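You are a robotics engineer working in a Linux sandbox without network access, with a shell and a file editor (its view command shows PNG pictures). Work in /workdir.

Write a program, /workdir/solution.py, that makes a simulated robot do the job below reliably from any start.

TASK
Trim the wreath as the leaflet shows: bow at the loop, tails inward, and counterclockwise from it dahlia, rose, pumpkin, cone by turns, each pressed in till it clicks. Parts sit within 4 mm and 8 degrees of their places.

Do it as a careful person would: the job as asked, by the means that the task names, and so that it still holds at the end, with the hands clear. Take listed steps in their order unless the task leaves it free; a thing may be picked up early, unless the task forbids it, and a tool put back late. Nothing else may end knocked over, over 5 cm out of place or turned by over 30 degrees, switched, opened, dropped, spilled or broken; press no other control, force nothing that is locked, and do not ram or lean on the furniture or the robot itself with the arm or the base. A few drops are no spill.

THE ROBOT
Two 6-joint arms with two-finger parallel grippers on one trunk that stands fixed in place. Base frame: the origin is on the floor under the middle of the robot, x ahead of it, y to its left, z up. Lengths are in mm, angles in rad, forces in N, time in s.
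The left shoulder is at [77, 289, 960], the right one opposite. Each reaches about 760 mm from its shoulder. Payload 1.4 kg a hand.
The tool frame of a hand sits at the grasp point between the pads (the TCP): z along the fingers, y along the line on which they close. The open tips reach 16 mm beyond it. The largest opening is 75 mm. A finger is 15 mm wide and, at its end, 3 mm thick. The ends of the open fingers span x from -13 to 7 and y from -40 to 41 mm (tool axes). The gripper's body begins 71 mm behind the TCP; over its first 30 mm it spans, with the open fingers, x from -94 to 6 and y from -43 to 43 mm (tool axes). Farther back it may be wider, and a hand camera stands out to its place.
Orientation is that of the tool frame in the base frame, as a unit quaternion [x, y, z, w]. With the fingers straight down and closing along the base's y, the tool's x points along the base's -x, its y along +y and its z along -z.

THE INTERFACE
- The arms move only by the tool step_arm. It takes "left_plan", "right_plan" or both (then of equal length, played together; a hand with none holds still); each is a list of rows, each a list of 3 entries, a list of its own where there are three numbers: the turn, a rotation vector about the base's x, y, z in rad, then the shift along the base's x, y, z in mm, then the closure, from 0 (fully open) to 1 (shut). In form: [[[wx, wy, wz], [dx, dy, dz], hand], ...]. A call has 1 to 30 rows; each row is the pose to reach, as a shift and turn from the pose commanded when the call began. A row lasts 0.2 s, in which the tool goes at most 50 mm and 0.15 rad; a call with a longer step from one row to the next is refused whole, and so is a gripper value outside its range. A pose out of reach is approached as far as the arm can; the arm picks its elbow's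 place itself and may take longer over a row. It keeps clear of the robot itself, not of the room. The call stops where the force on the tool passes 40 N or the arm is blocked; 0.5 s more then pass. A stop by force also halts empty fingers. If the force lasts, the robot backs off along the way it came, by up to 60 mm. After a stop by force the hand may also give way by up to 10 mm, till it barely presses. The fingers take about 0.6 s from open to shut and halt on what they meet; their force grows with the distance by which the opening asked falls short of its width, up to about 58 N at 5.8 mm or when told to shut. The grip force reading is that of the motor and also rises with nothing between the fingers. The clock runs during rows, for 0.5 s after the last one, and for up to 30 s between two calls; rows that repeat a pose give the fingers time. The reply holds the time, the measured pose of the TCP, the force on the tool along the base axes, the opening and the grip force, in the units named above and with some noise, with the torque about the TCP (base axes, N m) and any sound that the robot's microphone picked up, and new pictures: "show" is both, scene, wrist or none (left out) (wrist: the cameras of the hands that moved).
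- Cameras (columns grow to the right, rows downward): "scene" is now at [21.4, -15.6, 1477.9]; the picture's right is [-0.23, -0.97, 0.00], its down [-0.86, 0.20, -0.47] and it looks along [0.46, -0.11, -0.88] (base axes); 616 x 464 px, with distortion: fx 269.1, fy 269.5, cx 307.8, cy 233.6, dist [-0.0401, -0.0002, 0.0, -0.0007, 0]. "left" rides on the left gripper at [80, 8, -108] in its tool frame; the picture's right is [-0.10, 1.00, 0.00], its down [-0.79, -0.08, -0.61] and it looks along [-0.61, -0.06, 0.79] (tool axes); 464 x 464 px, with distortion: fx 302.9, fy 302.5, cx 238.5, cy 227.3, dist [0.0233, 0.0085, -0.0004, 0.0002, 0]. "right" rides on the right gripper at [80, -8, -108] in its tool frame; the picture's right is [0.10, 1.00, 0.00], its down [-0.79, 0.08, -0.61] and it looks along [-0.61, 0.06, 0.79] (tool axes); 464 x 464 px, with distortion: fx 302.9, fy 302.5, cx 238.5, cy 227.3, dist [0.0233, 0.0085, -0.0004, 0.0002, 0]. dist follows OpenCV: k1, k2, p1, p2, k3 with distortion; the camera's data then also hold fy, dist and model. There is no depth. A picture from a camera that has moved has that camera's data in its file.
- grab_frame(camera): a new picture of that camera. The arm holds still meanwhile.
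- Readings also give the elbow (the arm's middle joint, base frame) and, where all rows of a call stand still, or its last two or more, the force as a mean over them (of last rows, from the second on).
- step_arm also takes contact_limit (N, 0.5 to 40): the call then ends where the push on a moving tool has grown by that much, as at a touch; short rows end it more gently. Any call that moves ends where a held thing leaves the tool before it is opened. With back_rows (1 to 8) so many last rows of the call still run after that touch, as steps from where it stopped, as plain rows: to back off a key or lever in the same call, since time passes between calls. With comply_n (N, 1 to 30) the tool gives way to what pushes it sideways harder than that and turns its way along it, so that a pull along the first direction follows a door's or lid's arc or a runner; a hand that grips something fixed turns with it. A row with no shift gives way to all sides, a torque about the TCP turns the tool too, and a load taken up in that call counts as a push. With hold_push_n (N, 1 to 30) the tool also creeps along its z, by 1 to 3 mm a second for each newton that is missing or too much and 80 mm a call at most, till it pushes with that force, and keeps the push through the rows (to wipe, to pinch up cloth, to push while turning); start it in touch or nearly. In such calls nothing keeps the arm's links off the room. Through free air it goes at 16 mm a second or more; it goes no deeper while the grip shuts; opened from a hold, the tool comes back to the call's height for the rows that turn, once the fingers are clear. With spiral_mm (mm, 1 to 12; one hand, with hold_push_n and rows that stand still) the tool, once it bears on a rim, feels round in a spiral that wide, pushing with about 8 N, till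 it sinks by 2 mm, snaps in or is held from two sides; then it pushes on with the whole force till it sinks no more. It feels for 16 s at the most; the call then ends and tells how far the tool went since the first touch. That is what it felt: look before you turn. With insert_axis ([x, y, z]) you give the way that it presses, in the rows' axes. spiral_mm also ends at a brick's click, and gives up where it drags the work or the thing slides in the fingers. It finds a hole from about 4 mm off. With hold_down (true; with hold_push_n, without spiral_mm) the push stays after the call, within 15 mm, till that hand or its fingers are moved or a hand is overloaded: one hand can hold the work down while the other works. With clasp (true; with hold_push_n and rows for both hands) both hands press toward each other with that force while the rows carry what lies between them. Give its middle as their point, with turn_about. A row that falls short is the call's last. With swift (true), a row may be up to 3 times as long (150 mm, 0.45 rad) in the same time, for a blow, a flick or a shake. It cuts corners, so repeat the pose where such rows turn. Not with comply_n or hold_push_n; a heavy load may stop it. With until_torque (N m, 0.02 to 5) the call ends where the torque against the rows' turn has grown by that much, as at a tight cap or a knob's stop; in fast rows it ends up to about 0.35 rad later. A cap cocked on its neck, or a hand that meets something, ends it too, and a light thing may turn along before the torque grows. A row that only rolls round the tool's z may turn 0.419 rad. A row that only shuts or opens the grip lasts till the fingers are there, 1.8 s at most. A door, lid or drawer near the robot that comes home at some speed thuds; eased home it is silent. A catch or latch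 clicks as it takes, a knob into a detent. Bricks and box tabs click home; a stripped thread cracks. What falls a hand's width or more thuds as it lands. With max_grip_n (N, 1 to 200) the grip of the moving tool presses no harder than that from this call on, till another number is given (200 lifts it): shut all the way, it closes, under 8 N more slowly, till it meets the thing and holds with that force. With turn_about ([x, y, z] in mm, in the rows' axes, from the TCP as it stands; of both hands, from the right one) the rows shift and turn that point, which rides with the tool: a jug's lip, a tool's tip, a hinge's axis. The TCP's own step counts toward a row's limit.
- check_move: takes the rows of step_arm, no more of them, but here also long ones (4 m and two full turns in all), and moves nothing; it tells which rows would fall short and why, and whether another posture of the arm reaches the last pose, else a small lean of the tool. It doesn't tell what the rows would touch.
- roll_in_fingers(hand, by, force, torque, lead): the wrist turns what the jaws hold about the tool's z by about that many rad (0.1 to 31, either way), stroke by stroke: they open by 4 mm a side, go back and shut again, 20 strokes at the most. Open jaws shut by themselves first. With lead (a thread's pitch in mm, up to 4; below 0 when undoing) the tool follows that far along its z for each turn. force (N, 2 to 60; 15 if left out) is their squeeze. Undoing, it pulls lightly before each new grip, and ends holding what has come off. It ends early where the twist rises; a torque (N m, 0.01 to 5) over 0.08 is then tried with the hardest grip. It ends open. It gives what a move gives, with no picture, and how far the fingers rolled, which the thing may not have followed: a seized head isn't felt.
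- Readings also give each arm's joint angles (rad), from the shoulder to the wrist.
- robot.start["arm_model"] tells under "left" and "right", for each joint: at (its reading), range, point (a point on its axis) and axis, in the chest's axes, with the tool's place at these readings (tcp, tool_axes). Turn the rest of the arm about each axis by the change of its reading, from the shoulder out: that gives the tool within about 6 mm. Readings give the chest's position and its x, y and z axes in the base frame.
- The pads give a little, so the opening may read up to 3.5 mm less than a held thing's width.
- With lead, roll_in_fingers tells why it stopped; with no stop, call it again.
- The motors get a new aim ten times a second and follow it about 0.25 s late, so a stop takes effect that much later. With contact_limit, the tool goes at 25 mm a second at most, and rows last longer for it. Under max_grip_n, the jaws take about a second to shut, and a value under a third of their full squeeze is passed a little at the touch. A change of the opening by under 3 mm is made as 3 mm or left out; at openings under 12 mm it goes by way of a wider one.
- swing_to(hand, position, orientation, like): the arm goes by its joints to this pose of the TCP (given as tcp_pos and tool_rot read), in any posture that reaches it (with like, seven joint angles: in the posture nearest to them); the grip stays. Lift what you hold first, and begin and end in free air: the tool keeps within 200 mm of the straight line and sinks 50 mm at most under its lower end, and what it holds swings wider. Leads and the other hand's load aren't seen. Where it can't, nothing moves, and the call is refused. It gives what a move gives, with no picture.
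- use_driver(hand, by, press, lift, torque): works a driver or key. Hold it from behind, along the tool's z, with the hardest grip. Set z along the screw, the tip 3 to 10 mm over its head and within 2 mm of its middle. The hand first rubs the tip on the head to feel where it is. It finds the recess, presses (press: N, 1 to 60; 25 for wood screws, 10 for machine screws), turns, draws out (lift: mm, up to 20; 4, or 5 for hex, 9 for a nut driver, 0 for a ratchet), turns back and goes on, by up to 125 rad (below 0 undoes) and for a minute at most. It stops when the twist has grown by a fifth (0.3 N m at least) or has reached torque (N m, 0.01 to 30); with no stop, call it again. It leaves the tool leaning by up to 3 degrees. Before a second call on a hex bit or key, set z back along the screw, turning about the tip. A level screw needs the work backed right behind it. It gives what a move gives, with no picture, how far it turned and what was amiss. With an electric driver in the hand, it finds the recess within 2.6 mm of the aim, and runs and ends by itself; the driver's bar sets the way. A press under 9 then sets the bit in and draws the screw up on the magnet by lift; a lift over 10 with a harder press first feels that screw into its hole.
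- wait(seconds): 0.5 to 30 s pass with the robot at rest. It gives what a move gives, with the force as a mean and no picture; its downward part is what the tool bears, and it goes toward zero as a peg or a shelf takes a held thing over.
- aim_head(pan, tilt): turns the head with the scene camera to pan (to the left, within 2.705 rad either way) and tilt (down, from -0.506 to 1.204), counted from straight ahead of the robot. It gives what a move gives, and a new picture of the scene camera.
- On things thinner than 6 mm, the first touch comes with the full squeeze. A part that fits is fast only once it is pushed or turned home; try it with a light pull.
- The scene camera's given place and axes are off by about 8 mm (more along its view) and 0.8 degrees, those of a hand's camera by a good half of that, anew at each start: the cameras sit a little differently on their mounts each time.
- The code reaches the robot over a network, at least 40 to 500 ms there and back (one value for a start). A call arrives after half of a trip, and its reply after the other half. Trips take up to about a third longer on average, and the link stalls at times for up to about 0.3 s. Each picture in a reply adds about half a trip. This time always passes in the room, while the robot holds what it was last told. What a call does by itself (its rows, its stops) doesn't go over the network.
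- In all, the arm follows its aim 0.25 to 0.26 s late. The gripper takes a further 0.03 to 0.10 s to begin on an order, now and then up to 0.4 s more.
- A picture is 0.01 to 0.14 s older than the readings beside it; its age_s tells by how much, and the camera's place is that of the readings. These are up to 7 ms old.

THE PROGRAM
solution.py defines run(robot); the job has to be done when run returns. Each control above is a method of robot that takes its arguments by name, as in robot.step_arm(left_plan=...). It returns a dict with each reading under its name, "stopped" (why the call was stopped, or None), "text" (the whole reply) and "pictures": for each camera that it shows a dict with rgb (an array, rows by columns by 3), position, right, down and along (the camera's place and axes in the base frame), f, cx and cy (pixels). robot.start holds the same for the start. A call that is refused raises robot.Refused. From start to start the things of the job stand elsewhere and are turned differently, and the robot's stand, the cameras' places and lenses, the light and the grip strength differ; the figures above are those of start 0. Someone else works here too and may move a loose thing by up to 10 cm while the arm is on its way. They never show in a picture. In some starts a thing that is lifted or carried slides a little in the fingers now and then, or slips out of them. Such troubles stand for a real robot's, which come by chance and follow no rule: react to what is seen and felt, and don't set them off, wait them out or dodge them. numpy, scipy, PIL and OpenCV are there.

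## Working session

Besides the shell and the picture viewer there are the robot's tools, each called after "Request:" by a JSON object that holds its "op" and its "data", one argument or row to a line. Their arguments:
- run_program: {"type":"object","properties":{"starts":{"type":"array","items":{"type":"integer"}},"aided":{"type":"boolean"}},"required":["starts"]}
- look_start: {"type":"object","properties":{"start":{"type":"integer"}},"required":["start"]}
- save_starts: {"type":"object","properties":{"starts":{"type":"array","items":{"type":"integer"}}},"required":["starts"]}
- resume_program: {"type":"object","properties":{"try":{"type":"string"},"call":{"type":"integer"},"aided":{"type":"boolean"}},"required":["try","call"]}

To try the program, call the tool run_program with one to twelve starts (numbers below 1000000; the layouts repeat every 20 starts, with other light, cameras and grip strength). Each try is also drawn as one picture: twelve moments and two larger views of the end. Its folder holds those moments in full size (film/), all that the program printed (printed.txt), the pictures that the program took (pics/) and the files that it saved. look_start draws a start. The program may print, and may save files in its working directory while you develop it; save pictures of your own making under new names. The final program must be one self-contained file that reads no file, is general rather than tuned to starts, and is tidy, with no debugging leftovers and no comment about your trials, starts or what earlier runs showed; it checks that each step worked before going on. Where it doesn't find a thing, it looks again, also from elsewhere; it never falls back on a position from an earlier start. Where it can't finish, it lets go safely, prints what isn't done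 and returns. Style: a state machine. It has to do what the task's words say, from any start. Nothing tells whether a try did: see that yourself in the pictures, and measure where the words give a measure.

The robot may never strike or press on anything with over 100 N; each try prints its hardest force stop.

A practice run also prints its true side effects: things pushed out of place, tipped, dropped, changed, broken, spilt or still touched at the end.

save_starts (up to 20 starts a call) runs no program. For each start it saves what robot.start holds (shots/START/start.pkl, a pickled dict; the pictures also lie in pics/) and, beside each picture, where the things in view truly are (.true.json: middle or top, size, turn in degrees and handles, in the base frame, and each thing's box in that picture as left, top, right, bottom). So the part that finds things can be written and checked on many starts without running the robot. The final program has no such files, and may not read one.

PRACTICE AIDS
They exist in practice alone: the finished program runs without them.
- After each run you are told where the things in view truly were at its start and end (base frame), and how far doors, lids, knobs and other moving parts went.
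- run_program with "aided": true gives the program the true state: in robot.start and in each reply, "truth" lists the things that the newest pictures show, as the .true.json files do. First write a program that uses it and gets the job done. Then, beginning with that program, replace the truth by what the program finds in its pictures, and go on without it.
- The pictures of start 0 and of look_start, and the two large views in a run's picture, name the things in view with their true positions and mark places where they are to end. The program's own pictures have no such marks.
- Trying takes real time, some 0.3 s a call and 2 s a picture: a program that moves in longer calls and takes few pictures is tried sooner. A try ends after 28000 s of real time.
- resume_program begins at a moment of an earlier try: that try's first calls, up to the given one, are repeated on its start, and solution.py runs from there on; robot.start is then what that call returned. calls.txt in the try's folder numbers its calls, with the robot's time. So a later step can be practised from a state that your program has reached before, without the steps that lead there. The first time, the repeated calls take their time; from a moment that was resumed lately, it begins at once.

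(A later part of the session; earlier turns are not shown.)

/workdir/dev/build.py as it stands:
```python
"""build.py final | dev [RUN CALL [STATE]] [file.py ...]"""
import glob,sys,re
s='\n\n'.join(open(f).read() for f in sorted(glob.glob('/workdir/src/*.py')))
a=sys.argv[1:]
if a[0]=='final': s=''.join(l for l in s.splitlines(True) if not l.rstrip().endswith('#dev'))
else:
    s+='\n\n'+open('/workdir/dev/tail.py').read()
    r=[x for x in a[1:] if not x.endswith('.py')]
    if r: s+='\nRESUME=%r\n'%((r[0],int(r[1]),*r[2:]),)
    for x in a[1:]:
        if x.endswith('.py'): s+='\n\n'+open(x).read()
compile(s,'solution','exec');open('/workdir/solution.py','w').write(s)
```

```bash
cd /workdir; for s in 170 103 28 18; do echo == $s; grep -E "^(EXAMINE|GRASP|INSPECT|SETBACK|PASS|DONE)" runs/036_start$s/dev.txt | cut -c1-190 | awk '/^EXAMINE/{t=0; for(i=1;i<=NF;i++) if($i=="tilt") t=$(i+1); on=(t>20)} on||/SETBACK/'; done; grep -n -B32 "slipped" runs/036_start170/dev.txt | cut -c1-150
```

```text
== 170
EXAMINE dahlia left [560.5 346.6 757.4] tilt 55.51 score 695.75 head 0.69 stem 30.53 true ([555.0, 333.0, 753.0], 60, -51.0)
GRASP left cost 0.66 [559.4 347.  765.4] z [ 1.3 -0.5 -9.9] open 66.00 axis in hand [-8.2 -0.  -5.7]
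INSPECT left w 45.50 middle [ 0.3 -1.4  8.8] axis [-8.3  1.1 -5.5] tip moved [ 0.6 -4.7  1.2] score 1106.15 head 0.59 stem 83.18 doubt 1.10 0.00
DONE 1 pecks 4 room 4.71 tip [ -0.7   3.4 -14. ]
SETBACK the rose has slipped out of the fingers 
EXAMINE rose left [750.  302.7 754.4] tilt 67.97 score 1799.67 head 0.66 stem 74.88 true ([739.0, 310.0, 753.0], 71, 26.0)
GRASP left cost 4.98 [741.5 309.2 761.8] z [ 6.5 -5.1 -5.7] open 49.00 axis in hand [-8.9 -2.2  4. ]
INSPECT left w 37.30 middle [-0.1  1.9 14.7] axis [-8.7 -2.   4.4] tip moved [-0.3  1.  -0.3] score 1077.56 head 0.31 stem 84.44 doubt 0.98 0.00
PASS left cost 1.51 width 15.00 axis in taker [5.7 0.  8.2] giver z [ 0.3 -7.7 -6.4] taker z [ 6.5  4.  -6.4]
INSPECT right w 14.50 middle [16.3  0.  31.1] axis [ 5.6 -0.1  8.3] tip moved [3.3 0.5 1.5] score 686.65 head 0.41 stem 53.22 doubt 1.79 0.00
PASS right cost 0.16 width 38.00 axis in taker [-6.4  0.  -7.7] giver z [ 8.   4.9 -3.4] taker z [-2.3 -8.7 -4.3]
INSPECT left w 38.00 middle [-1.1 -1.8  6.9] axis [-6.5  0.2 -7.6] tip moved [-0.5 -2.3  1.3] score 949.48 head 0.26 stem 63.68 doubt 1.21 0.00
DONE 10 pecks 1 room 11.10 tip [  0.8  -0.6 -13.7]
EXAMINE rose left [359.7 369.  765.6] tilt 71.23 score -455.33 head 0.17 stem 15.45 true ([538.0, 206.0, 770.0], 0, -90.0)
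SETBACK no rose is where one seemed to be 
EXAMINE rose right [ 273.6 -252.5  753.2] tilt 67.86 score -441.84 head 0.09 stem 0.00 true ([385.0, -105.0, 768.0], 0, -137.0)
SETBACK no rose is where one seemed to be 
== 103
EXAMINE dahlia right [ 350.5 -353.1  756. ] tilt 66.99 score 830.27 head 0.60 stem 15.36 true ([343.0, -342.0, 754.0], 58, 83.0)
GRASP right cost 1.46 [ 352.  -353.3  763.9] z [-1.9  0.3 -9.8] open 66.00 axis in hand [-8.7 -0.  -5. ]
SETBACK the fingers got no hold of the dahlia 
EXAMINE dahlia right [ 572.7 -224.1  757.3] tilt 59.93 score 1042.53 head 0.77 stem 53.13 true ([564.0, -220.0, 752.0], 59, -65.0)
GRASP right cost 1.40 [ 567.6 -224.8  763.4] z [ 6.4  0.8 -7.7] open 66.00 axis in hand [-9.8 -0.   1.7]
INSPECT right w 42.60 middle [-1.9  1.2  7.2] axis [-9.9 -0.6  1.4] tip moved [0.1 2.8 0.5] score 984.04 head 0.29 stem 76.37 doubt 1.15 0.00
PASS right cost 1.72 width 46.00 axis in taker [3.4 0.  9.4] giver z [-0.2  7.7 -6.4] taker z [ 9.7 -0.7 -2.3]
INSPECT left w 45.20 middle [1.6 0.4 7.5] axis [3.4 0.2 9.4] tip moved [ 1.7  0.  -0.7] score 681.91 head 0.49 stem 37.64 doubt 2.27 0.00
INSPECT left w 45.20 middle [1.1 0.3 8.1] axis [3.2 0.1 9.5] tip moved [0.  0.1 0.3] score 851.18 head 0.48 stem 81.32 doubt 1.93 0.00
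PASS left cost 0.44 width 46.00 axis in taker [-7.7  0.  -6.4] giver z [ 7.3 -5.9 -3.4] taker z [-3.   8.7 -3.9]
INSPECT right w 44.40 middle [-0.6  0.4  8.5] axis [-7.8 -0.4 -6.3] tip moved [0.8 1.4 0.6] score 1034.87 head 0.47 stem 94.32 doubt 1.22 0.00
DONE 9 pecks 3 room 5.27 tip [  1.   -0.6 -13.2]
EXAMINE dahlia right [ 346.2 -353.4  756.1] tilt 61.85 score 946.90 head 0.66 stem 18.68 true ([346.0, -340.0, 753.0], 60, 119.0)
GRASP right cost 1.17 [ 344.1 -354.2  767.4] z [ 1.8  0.6 -9.8] open 66.00 axis in hand [-8.2 -0.  -5.7]
INSPECT right w 44.60 middle [ 1.7 -0.5 10.8] axis [-8.  -0.4 -6. ] tip moved [0.3 0.8 0.1] score 1091.07 head 0.51 stem 95.54 doubt 1.17 0.00
DONE 1 pecks 1 room 8.44 tip [ -1.   -1.8 -13. ]
EXAMINE rose left [320.5 393.6 757.7] tilt 72.91 score 1423.43 head 0.46 stem 46.82 true ([317.0, 412.0, 751.0], 68, -111.0)
GRASP left cost 0.92 [323.2 391.3 765.5] z [-3.2  2.7 -9.1] open 58.00 axis in hand [-7.7 -0.  -6.4]
INSPECT left w 43.40 middle [-3.1 -2.3 11. ] axis [-7.3 -0.9 -6.8] tip moved [-3.5  0.6  3.6] score 953.50 head 0.22 stem 91.92 doubt 1.18 0.00
DONE 6 pecks 1 room 10.70 tip [ -0.4  -0.9 -13.5]
EXAMINE rose left [212.1 348.8 769.3] tilt 79.33 score -173.44 head 0.09 stem 17.81 true ([358.0, 256.0, 770.0], 0, -90.0)
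SETBACK no rose is where one seemed to be 
SETBACK no rose is where one seemed to be 
== 28
EXAMINE dahlia right [ 481.3 -449.1  757.8] tilt 60.06 score 930.72 head 0.72 stem 23.91 true ([485.0, -442.0, 754.0], 58, 81.0)
GRASP right cost 3.11 [ 481.2 -448.4  765.8] z [ -0.   -0.9 -10. ] open 66.00 axis in hand [ 8.8 -2.2 -4.3]
INSPECT right w 45.10 middle [-0.3 -0.   7. ] axis [ 8.9 -1.  -4.5] tip moved [ 0.1 -3.4 -0.2] score 807.58 head 0.49 stem 39.05 doubt 3.63 0.00
INSPECT right w 45.10 middle [-0.4 -0.5  6.4] axis [ 8.9 -0.8 -4.4] tip moved [-0.3 -1.2 -0.9] score 660.57 head 0.33 stem 78.10 doubt 1.84 0.00
PASS right cost 0.87 width 46.00 axis in taker [-3.4  0.  -9.4] giver z [ 2.9  4.1 -8.7] taker z [ 8.4 -3.9 -3.8]
INSPECT left w 47.00 middle [-1.1  1.3  7.8] axis [-3.6  0.2 -9.3] tip moved [0.2 0.9 0.3] score 821.63 head 0.38 stem 72.76 doubt 1.51 0.00
DONE 5 pecks 1 room 5.37 tip [ -2.4  -1.6 -15. ]
EXAMINE dahlia left [568.5 286.3 757.8] tilt 59.54 score 795.07 head 0.70 stem 50.44 true ([571.0, 278.0, 753.0], 60, -75.0)
GRASP left cost 1.19 [567.6 287.1 765.7] z [ 1.2 -0.9 -9.9] open 66.00 axis in hand [-8.7  0.  -5. ]
INSPECT left w 46.20 middle [-1.5 -1.3  9.1] axis [-8.6  0.4 -5. ] tip moved [-1.1 -2.6  2.5] score 1015.15 head 0.53 stem 95.40 doubt 1.13 0.00
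DONE 1 pecks 1 room 5.08 tip [ -3.3   1.6 -12.4]
== 18
EXAMINE rose left [707.8 331.6 753.9] tilt 81.88 score -13.53 head 0.16 stem 21.32 true ([725.0, 351.0, 753.0], 71, -158.0)
SETBACK no rose is where one seemed to be 
EXAMINE rose left [715.4 361.5 758.8] tilt 63.00 score 1292.21 head 0.49 stem 50.80 true ([725.0, 351.0, 753.0], 71, -158.0)
GRASP left cost 3.31 [711.4 361.2 766.3] z [ 4.7  0.3 -8.8] open 49.00 axis in hand [-8.1 -2.1 -5.5]
INSPECT left w 36.60 middle [-3.2 -0.8 12.8] axis [-8.3 -3.8 -4.1] tip moved [-2.2  5.6 -1.6] score 840.55 head 0.22 stem 57.55 doubt 1.67 0.00
DONE 10 pecks 1 room 5.84 tip [ -1.4  -0.5 -14.2]
EXAMINE rose right [ 198.4 -215.9  769.1] tilt 39.94 score -14.61 head 0.09 stem 0.00 true ([366.0, -4.0, 768.0], 0, 65.0)
SETBACK no rose is where one seemed to be 
EXAMINE rose right [ 201.6 -210.2  754.5] tilt 62.09 score -284.28 head 0.04 stem 0.00 true ([366.0, -4.0, 768.0], 0, 65.0)
SETBACK no rose is where one seemed to be 
EXAMINE rose right [ 387.6 -423.3  756.2] tilt 63.81 score -60.32 head 0.08 stem 0.00 true ([366.0, -4.0, 768.0], 0, 65.0)
SETBACK no rose is where one seemed to be 
480-   #384 wait {'seconds': 0.5}
481-   #385 grab_frame {'camera': 'left'}
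482-   #386 l  19 [-32.4 -80.6  46.5] -> [637.9 240.6 906.9] F [ 0.3  1.  -0.9] w 75.0 0.0 t 657.7 
483-   #387 l  3 [-21.  -12.1 -30.3] -> [619.2 228.  881.2] F [1.8 0.  0.8] w 75.0 0.2 t 659.0 
484-   #388 wait {'seconds': 0.5}
485-   #389 wait {'seconds': 0.5}
486-   #390 wait {'seconds': 0.5}
487-   #391 grab_frame {'camera': 'left'}
488-EXAMINE rose left [716.3 302.1 776.6] tilt 0.02 score 1885.49 head 0.76 stem 78.67 true ([710.0, 293.0, 764.0], 0, 159.0)
489-== pick #391 t 662.50 cpu 43 mb 213 23:58:42
490-GRASP left cost 0.31 [712.5 302.8 779.8] z [ 7.5 -1.3 -6.4] open 58.00 axis in hand [-7.7 -0.  -6.4]
491-   #392 l  2 [0. 0. 0.] -> [618.3 228.6 879.7] F [ 0.1 -0.8  0.4] w 58.0 0.1 t 665.3 
492-   #393 l  17 [  22.4 -144.9  350.7] -> [ 641.6   81.3 1227.5] F [-1.9  0.8 -0.7] w 58.0 0.0 t 669.4 
493-   #394 l  13 [  54.4  214.7 -370.9] -> [694.  293.7 864.9] F [ 2.4  0.3 -0.1] w 58.0 0.1 t 672.8 
494-   #395 wait {'seconds': 0.5}
495-   #396 wait {'seconds': 0.5}
496-   #397 wait {'seconds': 0.5}
497-   #398 grab_frame {'camera': 'left'}
498-  last look 1109.56
499-   #399 l  3 [  5.9   3.8 -30.7] -> [698.9 300.4 830.7] F [-1.1  0.8 -0.6] w 58.0 0.0 t 678.0 
500-   #400 wait {'seconds': 0.5}
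501-   #401 l  1 [ 0.8 -0.9  2.4] -> [701.  300.3 834.2] F [-2.7  0.6 -0.2] w 58.0 0.1 t 680.0 
502-   #402 l  4 [  6.5  -1.9 -45.1] -> [707.3 298.6 788.5] F [-2.2 -0.4  0.8] w 58.0 0.0 t 681.5 
503-   #403 wait {'seconds': 0.5}
504-   #404 l  1 [ 0.  -2.2  0.2] -> [707.9 296.2 788.7] F [-1.  -0.1  0. ] w 58.0 0.1 t 683.6 
505-   #405 l  2 [0. 0. 0.] -> [708.2 296.1 789.2] F [ 1.  -0.1  0.9] w 42.3 55.6 t 685.4 
506-   #406 l  3 [-0.  -0.2 27.9] -> [706.7 295.2 809.6] F [1.5 1.  0.2] w 42.3 55.9 t 686.7 
507-   #407 wait {'seconds': 0.5}
508-   #408 wait {'seconds': 0.5}
509-   #409 wait {'seconds': 0.5}
510-   #410 wait {'seconds': 0.5}
511-   #411 l  6 [-12.9   1.6  76.5] -> [707.4 296.7 812.1] F [2.  0.4 0.1] w 0.0 39.6 t 691.9 ['stopped in row 1 (left hand): the held thing left the
512:SETBACK the rose has slipped out of the fingers 
```

```bash
cd /workdir; python3 dev/build.py final; awk 'length>120' solution.py | wc -l; python3 -m pyflakes solution.py 2>&1 | head; diff solution.py tmp/final_034.py; cp solution.py tmp/final_037.py; cp -r src tmp/src_037
```

```text
0
python3.13: No module named pyflakes
955d954
< FLOWERS = [DAHLIA, ROSE]
1888,1891c1887
<         """How a hand best takes a part from the table.
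< 
<         A lying one may be met askew, but a flower less so, since its flat head then twists in the fingers.
<         """
---
>         """How a hand best takes a part from the table; a lying one may be met askew."""
1906a1903
>         least = onward[index] + (skew ** 2 + roll ** 2) / rad(35) ** 2 + short / 12 + (short / 8) ** 4
1908,1909d1904
<         leeway = rad(np.where(by_stem | (kind not in FLOWERS), 35, 16))
<         least = onward[index] + (skew ** 2 + roll ** 2) / leeway ** 2 + short / 12 + (short / 8) ** 4
2237,2238c2232,2233
<         shown, tries = likeness(part, sight)[0], sum(same_place(part, other) for other in self.tried)
<         if shown < 0 and tries < 2:
---
>         shown = likeness(part, sight)[0]
>         if shown < 0 and sum(same_place(part, other) for other in self.tried) < 2:
2244,2245c2239
<         could_fall_off = part.middle[0] < self.room.ring.where[0]
<         self.close_on(hand, grasp, part.on(body.tool(hand).inverse()), strict=could_fall_off and tries < 3)
---
>         self.close_on(hand, grasp, part.on(body.tool(hand).inverse()))
2493,2494c2487
<     def close_on(self, hand, grasp, held, strict=False):
<         """Grips a part; if strict, it isn't kept where the fingers have only caught a narrow bit of it."""
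---
>     def close_on(self, hand, grasp, held):
2496c2489
<         if not (0.75 if strict else 0.35) * grasp.width < width < grasp.width + 18:
---
>         if not 0.35 * grasp.width < width < grasp.width + 18:
2498c2491
<             raise Setback(f"the fingers got no hold of the {held.kind.name}")
---
>             raise Setback(f"the fingers missed the {held.kind.name}")
```

Request:
{"op": "run_program", "data": {
  "starts": [230,231,233,223,228,238,222,224,225,234,232,239]
}}

```text
start 230: the program ran to its end; ended at 2798 s after 1697 calls; force stops 0; side effects: none; picture: runs/037_start230/film.png
truly, at the start (base frame, mm): wreath ring middle [506.0, -42.0, 749.0], turned -88.0 degrees; dahlia pick middle [576.0, -512.0, 762.0], turned 57.0 degrees; rose pick middle [322.0, 365.0, 764.0], turned -105.0 degrees; pumpkin pick middle [461.0, -464.0, 758.0], turned -178.0 degrees; cone pick middle [401.0, 374.0, 759.0], turned 113.0 degrees; dahlia pick middle [555.0, 333.0, 753.0], turned -51.0 degrees; rose pick middle [336.0, 278.0, 764.0], turned -111.0 degrees; pumpkin pick middle [455.0, -265.0, 776.0], turned -90.0 degrees; cone pick middle [375.0, -265.0, 781.0], turned -90.0 degrees; dahlia pick middle [383.0, -458.0, 762.0], turned -130.0 degrees; rose pick middle [538.0, 206.0, 770.0], turned -90.0 degrees; pumpkin pick middle [321.0, 198.0, 762.0], turned 122.0 degrees; cone pick middle [615.0, 285.0, 781.0], turned -90.0 degrees; dahlia pick middle [329.0, -355.0, 762.0], turned 1.0 degrees; pumpkin pick middle [656.0, -452.0, 758.0], turned -127.0 degrees; cone pick middle [557.0, -394.0, 759.0], turned -83.0 degrees
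truly, at the end (base frame, mm): wreath ring middle [501.0, -43.0, 749.0], turned -86.0 degrees; dahlia pick middle [487.0, -186.0, 766.0], turned 122.0 degrees; rose pick middle [549.0, 49.0, 768.0], turned 160.0 degrees; pumpkin pick middle [353.0, 18.0, 774.0], turned -172.0 degrees; cone pick middle [586.0, -98.0, 779.0], turned 84.0 degrees; dahlia pick middle [597.0, 35.0, 766.0], turned -165.0 degrees; rose pick middle [399.0, 37.0, 768.0], turned 157.0 degrees; pumpkin pick middle [577.0, -148.0, 774.0], turned -85.0 degrees; cone pick middle [447.0, -157.0, 779.0], turned -67.0 degrees; dahlia pick middle [424.0, 84.0, 766.0], turned -78.0 degrees; rose pick middle [384.0, -112.0, 768.0], turned -163.0 degrees; pumpkin pick middle [519.0, 93.0, 774.0], turned -115.0 degrees; cone pick middle [363.0, -31.0, 779.0], turned 173.0 degrees; dahlia pick middle [342.0, -76.0, 766.0], turned 72.0 degrees; rose pick middle [529.0, -155.0, 768.0], turned -164.0 degrees; pumpkin pick middle [396.0, -158.0, 774.0], turned -173.0 degrees
Setback: no dahlia is where one seemed to be.
Setback: the rose has slipped out of the fingers.
Setback: no rose is where one seemed to be.
Setback: the pumpkin didn't find its hole.
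17 of 17 parts have clicked home.

start 231: the program ran to its end; ended at 2480 s after 1400 calls; force stops 0; side effects: none; picture: runs/037_start231/film.png
truly, at the start (base frame, mm): wreath ring middle [431.0, 70.0, 749.0], turned -90.0 degrees; dahlia pick middle [660.0, -331.0, 762.0], turned 29.0 degrees; rose pick middle [358.0, 386.0, 770.0], turned -90.0 degrees; pumpkin pick middle [581.0, -160.0, 758.0], turned -132.0 degrees; cone pick middle [259.0, 486.0, 759.0], turned 44.0 degrees; dahlia pick middle [426.0, 439.0, 753.0], turned -20.0 degrees; rose pick middle [507.0, 433.0, 764.0], turned -28.0 degrees; pumpkin pick middle [355.0, -165.0, 776.0], turned -90.0 degrees; cone pick middle [294.0, -332.0, 760.0], turned 131.0 degrees; dahlia pick middle [516.0, -246.0, 768.0], turned -90.0 degrees; rose pick middle [224.0, 372.0, 764.0], turned 62.0 degrees; pumpkin pick middle [230.0, 303.0, 759.0], turned 24.0 degrees; cone pick middle [672.0, 396.0, 759.0], turned -29.0 degrees; dahlia pick middle [243.0, -218.0, 762.0], turned -33.0 degrees; rose pick middle [358.0, 306.0, 770.0], turned -90.0 degrees; pumpkin pick middle [561.0, -210.0, 758.0], turned 92.0 degrees
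truly, at the end (base frame, mm): wreath ring middle [427.0, 69.0, 749.0], turned -90.0 degrees; dahlia pick middle [265.0, 43.0, 766.0], turned 141.0 degrees; rose pick middle [327.0, 156.0, 768.0], turned 116.0 degrees; pumpkin pick middle [497.0, -41.0, 774.0], turned 176.0 degrees; cone pick middle [404.0, 187.0, 779.0], turned -176.0 degrees; dahlia pick middle [357.0, 200.0, 766.0], turned -99.0 degrees; rose pick middle [449.0, -42.0, 768.0], turned -114.0 degrees; pumpkin pick middle [315.0, -40.0, 774.0], turned -66.0 degrees; cone pick middle [366.0, -42.0, 779.0], turned 95.0 degrees; dahlia pick middle [529.0, 143.0, 766.0], turned -57.0 degrees; rose pick middle [307.0, 12.0, 768.0], turned -78.0 degrees; pumpkin pick middle [452.0, 203.0, 774.0], turned -165.0 degrees; cone pick middle [290.0, 89.0, 779.0], turned 37.0 degrees; dahlia pick middle [405.0, -75.0, 766.0], turned -149.0 degrees; rose pick middle [482.0, 159.0, 768.0], turned -163.0 degrees; pumpkin pick middle [283.0, 139.0, 774.0], turned -119.0 degrees
17 of 17 parts have clicked home.

start 233: the program ran to its end; ended at 3718 s after 2352 calls; force stops 0; side effects: none; picture: runs/037_start233/film.png
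truly, at the start (base frame, mm): wreath ring middle [531.0, -30.0, 749.0], turned -90.0 degrees; dahlia pick middle [534.0, -381.0, 762.0], turned 63.0 degrees; rose pick middle [336.0, 280.0, 764.0], turned 167.0 degrees; pumpkin pick middle [679.0, -481.0, 758.0], turned -83.0 degrees; cone pick middle [389.0, 349.0, 760.0], turned -64.0 degrees; dahlia pick middle [536.0, 284.0, 768.0], turned -90.0 degrees; rose pick middle [666.0, 194.0, 764.0], turned -18.0 degrees; pumpkin pick middle [435.0, -431.0, 758.0], turned 102.0 degrees; cone pick middle [375.0, -265.0, 781.0], turned -90.0 degrees; rose pick middle [746.0, 263.0, 764.0], turned 129.0 degrees; pumpkin pick middle [450.0, 353.0, 758.0], turned -159.0 degrees; cone pick middle [606.0, 329.0, 763.0], turned 112.0 degrees; dahlia pick middle [376.0, -346.0, 768.0], turned -90.0 degrees; rose pick middle [458.0, 206.0, 770.0], turned -90.0 degrees; pumpkin pick middle [573.0, -214.0, 758.0], turned 18.0 degrees; cone pick middle [365.0, -470.0, 762.0], turned -25.0 degrees
truly, at the end (base frame, mm): wreath ring middle [526.0, -31.0, 749.0], turned -89.0 degrees; dahlia pick middle [506.0, -173.0, 766.0], turned 145.0 degrees; rose pick middle [430.0, 56.0, 768.0], turned -135.0 degrees; pumpkin pick middle [416.0, -142.0, 774.0], turned -118.0 degrees; cone pick middle [389.0, -14.0, 779.0], turned 131.0 degrees; dahlia pick middle [624.0, 44.0, 766.0], turned -168.0 degrees; rose pick middle [548.0, -144.0, 768.0], turned 173.0 degrees; pumpkin pick middle [380.0, 36.0, 774.0], turned 171.0 degrees; cone pick middle [467.0, -143.0, 779.0], turned -180.0 degrees; dahlia pick middle [366.0, -61.0, 766.0], turned -151.0 degrees; rose pick middle [576.0, 59.0, 768.0], turned 129.0 degrees; pumpkin pick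 middle [549.0, 104.0, 774.0], turned 16.0 degrees; cone pick middle [505.0, -29.0, 775.0], turned 153.0 degrees; dahlia pick middle [453.0, 99.0, 766.0], turned -105.0 degrees; rose pick middle [407.0, -95.0, 768.0], turned -163.0 degrees; pumpkin pick middle [598.0, -139.0, 774.0], turned -50.0 degrees
Setback: the ring's holes aren't where they were.
Setback: the ring's holes aren't where they were.
Setback: the ring's holes aren't where they were.
Setback: the ring's holes aren't where they were.
Setback: the ring's holes aren't where they were.
Setback: the ring's holes aren't where they were.
Setback: the ring's holes aren't where they were.
Setback: the ring's holes aren't where they were.
Setback: the ring's holes aren't where they were.
Setback: the ring's holes aren't where they were.
Setback: the ring's holes aren't where they were.
Setback: the ring's holes aren't where they were.
Setback: no rose is where one seemed to be.
Setback: the ring's holes aren't where they were.
Setback: the ring's holes aren't where they were.
Setback: the ring's holes aren't where they were.
Setback: the ring's holes aren't where they were.
Setback: the ring's holes aren't where they were.
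Setback: the ring's holes aren't where they were.
Setback: the ring's holes aren't where they were.
Setback: the ring's holes aren't where they were.
Setback: the ring's holes aren't where they were.
Setback: the ring's holes aren't where they were.
Setback: the ring's holes aren't where they were.
Setback: the ring's holes aren't where they were.
Setback: the ring's holes aren't where they were.
Setback: the ring's holes aren't where they were.
Setback: the ring's holes aren't where they were.
Setback: the ring's holes aren't where they were.
Setback: the ring's holes aren't where they were.
Setback: the ring's holes aren't where they were.
Setback: the ring's holes aren't where they were.
Setback: the ring's holes aren't where they were.
Setback: the cone is no longer there.
Setback: no cone is where one seemed to be.
Setback: no cone is where one seemed to be.
Setback: no cone is where one seemed to be.
Setback: no cone is where one seemed to be.
Setback: the cone is no longer there.
Setback: the ring's holes aren't where they were.
Not done: the bow at hole 0 isn't in.
Not done: the cone at hole 4 isn't in.
15 of 17 parts have clicked home.

start 223: the program ran to its end; ended at 2674 s after 1492 calls; force stops 0; side effects: none; picture: runs/037_start223/film.png
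truly, at the start (base frame, mm): wreath ring middle [431.0, 20.0, 749.0], turned -90.0 degrees; dahlia pick middle [343.0, -342.0, 754.0], turned 83.0 degrees; rose pick middle [317.0, 412.0, 751.0], turned -111.0 degrees; pumpkin pick middle [534.0, -450.0, 758.0], turned -43.0 degrees; cone pick middle [210.0, 319.0, 760.0], turned -146.0 degrees; dahlia pick middle [569.0, 294.0, 762.0], turned 12.0 degrees; rose pick middle [427.0, 416.0, 764.0], turned 178.0 degrees; pumpkin pick middle [343.0, -153.0, 762.0], turned 131.0 degrees; cone pick middle [275.0, -215.0, 781.0], turned -90.0 degrees; dahlia pick middle [564.0, -220.0, 752.0], turned -65.0 degrees; rose pick middle [438.0, 256.0, 770.0], turned -90.0 degrees; pumpkin pick middle [211.0, 262.0, 762.0], turned 103.0 degrees; cone pick middle [557.0, 412.0, 759.0], turned 16.0 degrees; dahlia pick middle [253.0, -389.0, 762.0], turned 53.0 degrees; rose pick middle [358.0, 256.0, 770.0], turned -90.0 degrees; pumpkin pick middle [602.0, -279.0, 758.0], turned 98.0 degrees
truly, at the end (base frame, mm): wreath ring middle [428.0, 20.0, 749.0], turned -91.0 degrees; dahlia pick middle [268.0, -4.0, 766.0], turned -99.0 degrees; rose pick middle [443.0, -94.0, 768.0], turned 113.0 degrees; pumpkin pick middle [314.0, -87.0, 774.0], turned -156.0 degrees; cone pick middle [291.0, 42.0, 779.0], turned 126.0 degrees; dahlia pick middle [359.0, 156.0, 766.0], turned 48.0 degrees; rose pick middle [329.0, 114.0, 768.0], turned 19.0 degrees; pumpkin pick middle [455.0, 154.0, 774.0], turned -98.0 degrees; cone pick middle [507.0, -41.0, 779.0], turned -135.0 degrees; dahlia pick middle [531.0, 92.0, 766.0], turned -42.0 degrees; rose pick middle [306.0, -40.0, 768.0], turned -172.0 degrees; pumpkin pick middle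 [495.0, -91.0, 774.0], turned 47.0 degrees; cone pick middle [407.0, 139.0, 779.0], turned 144.0 degrees; dahlia pick middle [402.0, -121.0, 766.0], turned 125.0 degrees; rose pick middle [484.0, 109.0, 768.0], turned -167.0 degrees; pumpkin pick middle [284.0, 92.0, 774.0], turned -119.0 degrees
Setback: the fingers got no hold of the rose.
17 of 17 parts have clicked home.

start 228: the program ran to its end; ended at 2636 s after 1544 calls; force stops 0; side effects: none; picture: runs/037_start228/film.png
truly, at the start (base frame, mm): wreath ring middle [498.0, -66.0, 749.0], turned -87.0 degrees; dahlia pick middle [274.0, -294.0, 762.0], turned -12.0 degrees; rose pick middle [437.0, 309.0, 764.0], turned 147.0 degrees; pumpkin pick middle [485.0, -315.0, 776.0], turned -90.0 degrees; cone pick middle [305.0, 302.0, 759.0], turned 71.0 degrees; dahlia pick middle [571.0, 278.0, 753.0], turned -75.0 degrees; rose pick middle [644.0, 179.0, 764.0], turned 54.0 degrees; pumpkin pick middle [405.0, -315.0, 776.0], turned -90.0 degrees; cone pick middle [365.0, -484.0, 760.0], turned 23.0 degrees; dahlia pick middle [485.0, -442.0, 754.0], turned 81.0 degrees; rose pick middle [488.0, 156.0, 770.0], turned -90.0 degrees; pumpkin pick middle [325.0, 155.0, 776.0], turned -90.0 degrees; cone pick middle [709.0, 228.0, 760.0], turned -96.0 degrees; dahlia pick middle [276.0, -393.0, 762.0], turned -40.0 degrees; rose pick middle [408.0, 156.0, 770.0], turned -90.0 degrees; pumpkin pick middle [602.0, -260.0, 762.0], turned 114.0 degrees
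truly, at the end (base frame, mm): wreath ring middle [494.0, -64.0, 749.0], turned -86.0 degrees; dahlia pick middle [335.0, -97.0, 766.0], turned 26.0 degrees; rose pick middle [390.0, 23.0, 768.0], turned -16.0 degrees; pumpkin pick middle [388.0, -179.0, 774.0], turned -8.0 degrees; cone pick middle [356.0, -52.0, 779.0], turned 82.0 degrees; dahlia pick middle [415.0, 63.0, 766.0], turned -133.0 degrees; rose pick middle [538.0, 32.0, 768.0], turned 45.0 degrees; pumpkin pick middle [569.0, -169.0, 774.0], turned -92.0 degrees; cone pick middle [578.0, -119.0, 779.0], turned 96.0 degrees; dahlia pick middle [588.0, 15.0, 766.0], turned -179.0 degrees; rose pick middle [377.0, -133.0, 768.0], turned -164.0 degrees; pumpkin pick middle [511.0, 72.0, 774.0], turned -62.0 degrees; cone pick middle [464.0, 53.0, 779.0], turned 62.0 degrees; dahlia pick middle [482.0, -208.0, 766.0], turned -75.0 degrees; rose pick middle [519.0, -170.0, 768.0], turned -32.0 degrees; pumpkin pick middle [345.0, -3.0, 774.0], turned -160.0 degrees
Setback: no rose is where one seemed to be.
Setback: no rose is where one seemed to be.
Setback: no cone is where one seemed to be.
17 of 17 parts have clicked home.

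start 238: the program ran to its end; ended at 2753 s after 1600 calls; force stops 0; side effects: none; picture: runs/037_start238/film.png
truly, at the start (base frame, mm): wreath ring middle [491.0, 62.0, 749.0], turned -87.0 degrees; dahlia pick middle [406.0, -246.0, 768.0], turned -90.0 degrees; rose pick middle [408.0, 386.0, 770.0], turned -90.0 degrees; pumpkin pick middle [562.0, -107.0, 758.0], turned 44.0 degrees; cone pick middle [254.0, 379.0, 760.0], turned 176.0 degrees; dahlia pick middle [448.0, 466.0, 762.0], turned 84.0 degrees; pumpkin pick middle [434.0, -297.0, 762.0], turned 133.0 degrees; cone pick middle [307.0, -337.0, 760.0], turned 60.0 degrees; dahlia pick middle [725.0, -226.0, 762.0], turned 147.0 degrees; rose pick middle [488.0, 306.0, 770.0], turned -90.0 degrees; pumpkin pick middle [272.0, 321.0, 762.0], turned 123.0 degrees; cone pick middle [562.0, 461.0, 759.0], turned 84.0 degrees; dahlia pick middle [276.0, -252.0, 762.0], turned 157.0 degrees; pumpkin pick middle [669.0, -212.0, 758.0], turned -97.0 degrees; cone pick middle [361.0, -377.0, 760.0], turned -176.0 degrees; ribbon bow middle [622.0, -361.0, 753.0], turned -150.0 degrees
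truly, at the end (base frame, mm): wreath ring middle [486.0, 60.0, 749.0], turned -86.0 degrees; dahlia pick middle [407.0, 189.0, 766.0], turned 13.0 degrees; rose pick middle [368.0, -11.0, 768.0], turned 177.0 degrees; pumpkin pick middle [381.0, -56.0, 774.0], turned 0.0 degrees; cone pick middle [455.0, 176.0, 779.0], turned 135.0 degrees; dahlia pick middle [583.0, 140.0, 766.0], turned -28.0 degrees; rose pick middle [379.0, 141.0, 768.0], turned 85.0 degrees; pumpkin pick middle [502.0, 195.0, 774.0], turned 79.0 degrees; cone pick middle [570.0, 5.0, 779.0], turned -143.0 degrees; dahlia pick middle [328.0, 22.0, 766.0], turned -112.0 degrees; rose pick middle [515.0, -52.0, 768.0], turned -148.0 degrees; pumpkin pick middle [337.0, 120.0, 774.0], turned 5.0 degrees; cone pick middle [348.0, 70.0, 779.0], turned 155.0 degrees; dahlia pick middle [473.0, -82.0, 766.0], turned 61.0 degrees; rose pick middle [530.0, 154.0, 768.0], turned 90.0 degrees; pumpkin pick middle [562.0, -45.0, 774.0], turned 5.0 degrees
Setback: no cone is where one seemed to be.
Setback: no cone is where one seemed to be.
Setback: no cone is where one seemed to be.
17 of 17 parts have clicked home.

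start 222: the program ran to its end; ended at 2476 s after 1444 calls; force stops 0; side effects: none; picture: runs/037_start222/film.png
truly, at the start (base frame, mm): wreath ring middle [440.0, 11.0, 749.0], turned -96.0 degrees; dahlia pick middle [254.0, -413.0, 762.0], turned 8.0 degrees; rose pick middle [354.0, 388.0, 764.0], turned 46.0 degrees; pumpkin pick middle [464.0, -453.0, 758.0], turned 165.0 degrees; cone pick middle [239.0, 381.0, 762.0], turned -172.0 degrees; dahlia pick middle [436.0, 334.0, 768.0], turned -90.0 degrees; rose pick middle [504.0, 383.0, 764.0], turned 147.0 degrees; pumpkin pick middle [355.0, -215.0, 776.0], turned -90.0 degrees; cone pick middle [401.0, -466.0, 760.0], turned -31.0 degrees; dahlia pick middle [516.0, -296.0, 768.0], turned -90.0 degrees; rose pick middle [593.0, 255.0, 764.0], turned -43.0 degrees; pumpkin pick middle [275.0, 255.0, 776.0], turned -90.0 degrees; cone pick middle [561.0, 356.0, 760.0], turned 147.0 degrees; dahlia pick middle [267.0, -336.0, 762.0], turned -72.0 degrees; rose pick middle [358.0, 256.0, 770.0], turned -90.0 degrees; pumpkin pick middle [601.0, -262.0, 758.0], turned -98.0 degrees
truly, at the end (base frame, mm): wreath ring middle [433.0, 12.0, 749.0], turned -95.0 degrees; dahlia pick middle [271.0, 1.0, 766.0], turned -148.0 degrees; rose pick middle [347.0, 108.0, 768.0], turned -151.0 degrees; pumpkin pick middle [296.0, 95.0, 774.0], turned 173.0 degrees; cone pick middle [508.0, -56.0, 779.0], turned -30.0 degrees; dahlia pick middle [376.0, 151.0, 766.0], turned -29.0 degrees; rose pick middle [492.0, 100.0, 768.0], turned 42.0 degrees; pumpkin pick middle [311.0, -86.0, 774.0], turned -69.0 degrees; cone pick middle [422.0, 132.0, 779.0], turned 98.0 degrees;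 dahlia pick middle [542.0, 76.0, 766.0], turned -42.0 degrees; rose pick middle [444.0, -99.0, 768.0], turned -80.0 degrees; pumpkin pick middle [471.0, 143.0, 774.0], turned -64.0 degrees; cone pick middle [298.0, 45.0, 779.0], turned 118.0 degrees; dahlia pick middle [400.0, -128.0, 766.0], turned -67.0 degrees; rose pick middle [307.0, -38.0, 768.0], turned -171.0 degrees; pumpkin pick middle [492.0, -104.0, 774.0], turned -159.0 degrees
17 of 17 parts have clicked home.

start 224: the program ran to its end; ended at 2588 s after 1434 calls; force stops 0; side effects: none; picture: runs/037_start224/film.png
truly, at the start (base frame, mm): wreath ring middle [482.0, -26.0, 749.0], turned -82.0 degrees; rose pick middle [292.0, 362.0, 764.0], turned 111.0 degrees; pumpkin pick middle [275.0, -400.0, 758.0], turned 14.0 degrees; cone pick middle [482.0, 367.0, 760.0], turned 21.0 degrees; dahlia pick middle [486.0, 284.0, 768.0], turned -90.0 degrees; rose pick middle [581.0, 359.0, 764.0], turned -24.0 degrees; pumpkin pick middle [405.0, -265.0, 776.0], turned -90.0 degrees; cone pick middle [352.0, -415.0, 760.0], turned -111.0 degrees; dahlia pick middle [566.0, -346.0, 768.0], turned -90.0 degrees; rose pick middle [642.0, 252.0, 764.0], turned -29.0 degrees; pumpkin pick middle [325.0, 205.0, 776.0], turned -90.0 degrees; cone pick middle [565.0, 285.0, 781.0], turned -90.0 degrees; dahlia pick middle [375.0, -466.0, 762.0], turned 180.0 degrees; rose pick middle [408.0, 206.0, 770.0], turned -90.0 degrees; cone pick middle [485.0, -345.0, 781.0], turned -90.0 degrees; ribbon bow middle [476.0, -476.0, 760.0], turned 154.0 degrees
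truly, at the end (base frame, mm): wreath ring middle [479.0, -28.0, 749.0], turned -83.0 degrees; dahlia pick middle [573.0, 57.0, 766.0], turned -27.0 degrees; rose pick middle [375.0, 52.0, 768.0], turned -91.0 degrees; pumpkin pick middle [328.0, 26.0, 774.0], turned -148.0 degrees; cone pick middle [566.0, -79.0, 779.0], turned 17.0 degrees; dahlia pick middle [395.0, 95.0, 766.0], turned -76.0 degrees; rose pick middle [513.0, -135.0, 768.0], turned -91.0 degrees; pumpkin pick middle [560.0, -130.0, 774.0], turned -154.0 degrees; cone pick middle [444.0, 87.0, 779.0], turned -124.0 degrees; dahlia pick middle [323.0, -69.0, 766.0], turned 22.0 degrees; rose pick middle [523.0, 72.0, 768.0], turned -38.0 degrees; pumpkin pick middle [490.0, 108.0, 774.0], turned -63.0 degrees; cone pick middle [341.0, -23.0, 779.0], turned -146.0 degrees; dahlia pick middle [475.0, -172.0, 766.0], turned -43.0 degrees; rose pick middle [366.0, -102.0, 768.0], turned -156.0 degrees; pumpkin pick middle [380.0, -148.0, 774.0], turned 151.0 degrees
Setback: the fingers got no hold of the pumpkin.
Setback: the bow didn't find its hole.
17 of 17 parts have clicked home.

start 225: the program ran to its end; ended at 2330 s after 1442 calls; force stops 0; side effects: none; picture: runs/037_start225/film.png
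truly, at the start (base frame, mm): wreath ring middle [481.0, 20.0, 749.0], turned -90.0 degrees; dahlia pick middle [330.0, -332.0, 762.0], turned 114.0 degrees; rose pick middle [408.0, 336.0, 770.0], turned -90.0 degrees; pumpkin pick middle [746.0, -294.0, 758.0], turned 14.0 degrees; cone pick middle [272.0, 341.0, 762.0], turned -88.0 degrees; dahlia pick middle [360.0, 414.0, 762.0], turned -88.0 degrees; rose pick middle [615.0, 243.0, 764.0], turned 132.0 degrees; pumpkin pick middle [465.0, -444.0, 758.0], turned 98.0 degrees; cone pick middle [325.0, -215.0, 781.0], turned -90.0 degrees; dahlia pick middle [566.0, -296.0, 768.0], turned -90.0 degrees; rose pick middle [488.0, 256.0, 770.0], turned -90.0 degrees; pumpkin pick middle [271.0, 236.0, 762.0], turned -145.0 degrees; cone pick middle [687.0, 376.0, 759.0], turned 28.0 degrees; dahlia pick middle [358.0, -419.0, 762.0], turned 140.0 degrees; rose pick middle [583.0, 422.0, 764.0], turned -22.0 degrees; pumpkin pick middle [420.0, -416.0, 759.0], turned -125.0 degrees
truly, at the end (base frame, mm): wreath ring middle [471.0, 17.0, 749.0], turned -90.0 degrees; dahlia pick middle [312.0, -8.0, 766.0], turned -64.0 degrees; rose pick middle [371.0, 105.0, 768.0], turned 112.0 degrees; pumpkin pick middle [327.0, 87.0, 774.0], turned 168.0 degrees; cone pick middle [334.0, 37.0, 779.0], turned 151.0 degrees; dahlia pick middle [399.0, 150.0, 766.0], turned 134.0 degrees; rose pick middle [346.0, -44.0, 768.0], turned 100.0 degrees; pumpkin pick middle [540.0, -92.0, 774.0], turned -12.0 degrees; cone pick middle [409.0, -93.0, 779.0], turned 160.0 degrees; dahlia pick middle [573.0, 92.0, 766.0], turned -22.0 degrees; rose pick middle [527.0, 108.0, 768.0], turned -143.0 degrees; pumpkin pick middle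 [497.0, 152.0, 774.0], turned 152.0 degrees; cone pick middle [552.0, -43.0, 779.0], turned -152.0 degrees; dahlia pick middle [449.0, -126.0, 766.0], turned -149.0 degrees; rose pick middle [493.0, -94.0, 768.0], turned -109.0 degrees; pumpkin pick middle [359.0, -91.0, 774.0], turned -5.0 degrees
Setback: the cone is no longer there.
17 of 17 parts have clicked home.

start 234: the program ran to its end; ended at 2309 s after 1389 calls; force stops 0; side effects: none; picture: runs/037_start234/film.png
truly, at the start (base frame, mm): wreath ring middle [434.0, 60.0, 749.0], turned -89.0 degrees; dahlia pick middle [250.0, -315.0, 762.0], turned 89.0 degrees; rose pick middle [571.0, 466.0, 764.0], turned -76.0 degrees; pumpkin pick middle [435.0, -165.0, 776.0], turned -90.0 degrees; cone pick middle [253.0, 461.0, 760.0], turned 85.0 degrees; dahlia pick middle [629.0, 398.0, 762.0], turned 82.0 degrees; rose pick middle [607.0, 326.0, 764.0], turned 79.0 degrees; pumpkin pick middle [223.0, -278.0, 762.0], turned -91.0 degrees; cone pick middle [275.0, -165.0, 781.0], turned -90.0 degrees; dahlia pick middle [545.0, -295.0, 762.0], turned -118.0 degrees; rose pick middle [438.0, 306.0, 770.0], turned -90.0 degrees; pumpkin pick middle [209.0, 277.0, 758.0], turned -112.0 degrees; cone pick middle [515.0, 385.0, 781.0], turned -90.0 degrees; dahlia pick middle [620.0, -151.0, 762.0], turned 91.0 degrees; rose pick middle [342.0, 432.0, 764.0], turned 0.0 degrees; pumpkin pick middle [430.0, -425.0, 758.0], turned -72.0 degrees
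truly, at the end (base frame, mm): wreath ring middle [431.0, 59.0, 749.0], turned -90.0 degrees; dahlia pick middle [408.0, -84.0, 766.0], turned 174.0 degrees; rose pick middle [332.0, 146.0, 768.0], turned 138.0 degrees; pumpkin pick middle [319.0, -49.0, 774.0], turned -68.0 degrees; cone pick middle [294.0, 79.0, 779.0], turned 34.0 degrees; dahlia pick middle [361.0, 192.0, 766.0], turned -44.0 degrees; rose pick middle [305.0, 2.0, 768.0], turned 28.0 degrees; pumpkin pick middle [456.0, 193.0, 774.0], turned -31.0 degrees; cone pick middle [369.0, -51.0, 779.0], turned 135.0 degrees; dahlia pick middle [270.0, 36.0, 766.0], turned 45.0 degrees; rose pick middle [486.0, 149.0, 768.0], turned -164.0 degrees; pumpkin pick middle [286.0, 129.0, 774.0], turned 39.0 degrees; cone pick middle [408.0, 177.0, 779.0], turned -120.0 degrees; dahlia pick middle [530.0, 134.0, 766.0], turned 103.0 degrees; rose pick middle [452.0, -50.0, 768.0], turned -84.0 degrees; pumpkin pick middle [500.0, -50.0, 774.0], turned -129.0 degrees
Setback: the rose is no longer there.
17 of 17 parts have clicked home.

start 232: the program ran to its end; ended at 2394 s after 1455 calls; force stops 0; side effects: none; picture: runs/037_start232/film.png
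truly, at the start (base frame, mm): wreath ring middle [431.0, 70.0, 749.0], turned -89.0 degrees; dahlia pick middle [356.0, -246.0, 768.0], turned -90.0 degrees; rose pick middle [486.0, 458.0, 764.0], turned -69.0 degrees; pumpkin pick middle [723.0, -232.0, 758.0], turned -31.0 degrees; cone pick middle [246.0, 430.0, 762.0], turned -152.0 degrees; dahlia pick middle [355.0, 306.0, 768.0], turned 45.0 degrees; rose pick middle [518.0, 306.0, 770.0], turned -90.0 degrees; pumpkin pick middle [629.0, -202.0, 758.0], turned -32.0 degrees; cone pick middle [275.0, -165.0, 781.0], turned -90.0 degrees; rose pick middle [438.0, 306.0, 770.0], turned -90.0 degrees; pumpkin pick middle [275.0, 305.0, 776.0], turned -90.0 degrees; cone pick middle [605.0, 276.0, 760.0], turned -69.0 degrees; dahlia pick middle [542.0, -372.0, 762.0], turned -67.0 degrees; rose pick middle [672.0, 417.0, 764.0], turned 47.0 degrees; pumpkin pick middle [482.0, -421.0, 758.0], turned -36.0 degrees; cone pick middle [264.0, -351.0, 759.0], turned 73.0 degrees
truly, at the end (base frame, mm): wreath ring middle [428.0, 66.0, 749.0], turned -87.0 degrees; dahlia pick middle [526.0, 142.0, 766.0], turned -125.0 degrees; rose pick middle [326.0, 148.0, 768.0], turned 134.0 degrees; pumpkin pick middle [321.0, -48.0, 774.0], turned 69.0 degrees; cone pick middle [511.0, 9.0, 779.0], turned -45.0 degrees; dahlia pick middle [353.0, 196.0, 766.0], turned -16.0 degrees; rose pick middle [480.0, 159.0, 768.0], turned -139.0 degrees; pumpkin pick middle [502.0, -41.0, 774.0], turned -93.0 degrees; cone pick middle [371.0, -47.0, 779.0], turned 138.0 degrees; dahlia pick middle [269.0, 35.0, 766.0], turned 42.0 degrees; rose pick middle [308.0, -2.0, 768.0], turned 156.0 degrees; pumpkin pick middle [448.0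, 201.0, 774.0], turned -67.0 degrees; cone pick middle [400.0, 183.0, 779.0], turned 143.0 degrees; dahlia pick middle [414.0, -78.0, 766.0], turned -73.0 degrees; rose pick middle [448.0, -44.0, 768.0], turned 59.0 degrees; pumpkin pick middle [281.0, 130.0, 774.0], turned 143.0 degrees
17 of 17 parts have clicked home.

start 239: the program ran to its end; ended at 2380 s after 1450 calls; force stops 0; side effects: none; picture: runs/037_start239/film.png
truly, at the start (base frame, mm): wreath ring middle [481.0, 52.0, 749.0], turned 88.0 degrees; dahlia pick middle [671.0, -253.0, 762.0], turned 163.0 degrees; rose pick middle [408.0, 386.0, 770.0], turned -90.0 degrees; pumpkin pick middle [485.0, -165.0, 776.0], turned -90.0 degrees; cone pick middle [325.0, 385.0, 781.0], turned -90.0 degrees; dahlia pick middle [655.0, 395.0, 762.0], turned -137.0 degrees; rose pick middle [568.0, 306.0, 770.0], turned -90.0 degrees; pumpkin pick middle [468.0, -403.0, 758.0], turned 81.0 degrees; cone pick middle [325.0, -165.0, 781.0], turned -90.0 degrees; dahlia pick middle [293.0, -394.0, 762.0], turned 92.0 degrees; rose pick middle [488.0, 306.0, 770.0], turned -90.0 degrees; pumpkin pick middle [325.0, 305.0, 776.0], turned -90.0 degrees; cone pick middle [670.0, 269.0, 760.0], turned -42.0 degrees; dahlia pick middle [282.0, -279.0, 762.0], turned -89.0 degrees; rose pick middle [537.0, 470.0, 764.0], turned -130.0 degrees; pumpkin pick middle [638.0, -177.0, 758.0], turned -40.0 degrees
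truly, at the end (base frame, mm): wreath ring middle [464.0, 48.0, 749.0], turned 90.0 degrees; dahlia pick middle [485.0, 189.0, 766.0], turned -173.0 degrees; rose pick middle [560.0, -44.0, 768.0], turned 114.0 degrees; pumpkin pick middle [438.0, -86.0, 774.0], turned 152.0 degrees; cone pick middle [526.0, 158.0, 779.0], turned -49.0 degrees; dahlia pick middle [624.0, 71.0, 766.0], turned -172.0 degrees; rose pick middle [414.0, -45.0, 768.0], turned -140.0 degrees; pumpkin pick middle [395.0, 158.0, 774.0], turned -166.0 degrees; cone pick middle [384.0, 109.0, 779.0], turned 14.0 degrees; dahlia pick middle [363.0, -27.0, 766.0], turned -171.0 degrees; rose pick middle [449.0, 161.0, 768.0], turned -85.0 degrees; pumpkin pick middle [577.0, 156.0, 774.0], turned -67.0 degrees; cone pick middle [601.0, 28.0, 779.0], turned 82.0 degrees; dahlia pick middle [535.0, -87.0, 766.0], turned -137.0 degrees; rose pick middle [589.0, 104.0, 768.0], turned -176.0 degrees; pumpkin pick middle [608.0, -23.0, 774.0], turned 177.0 degrees
17 of 17 parts have clicked home.
```

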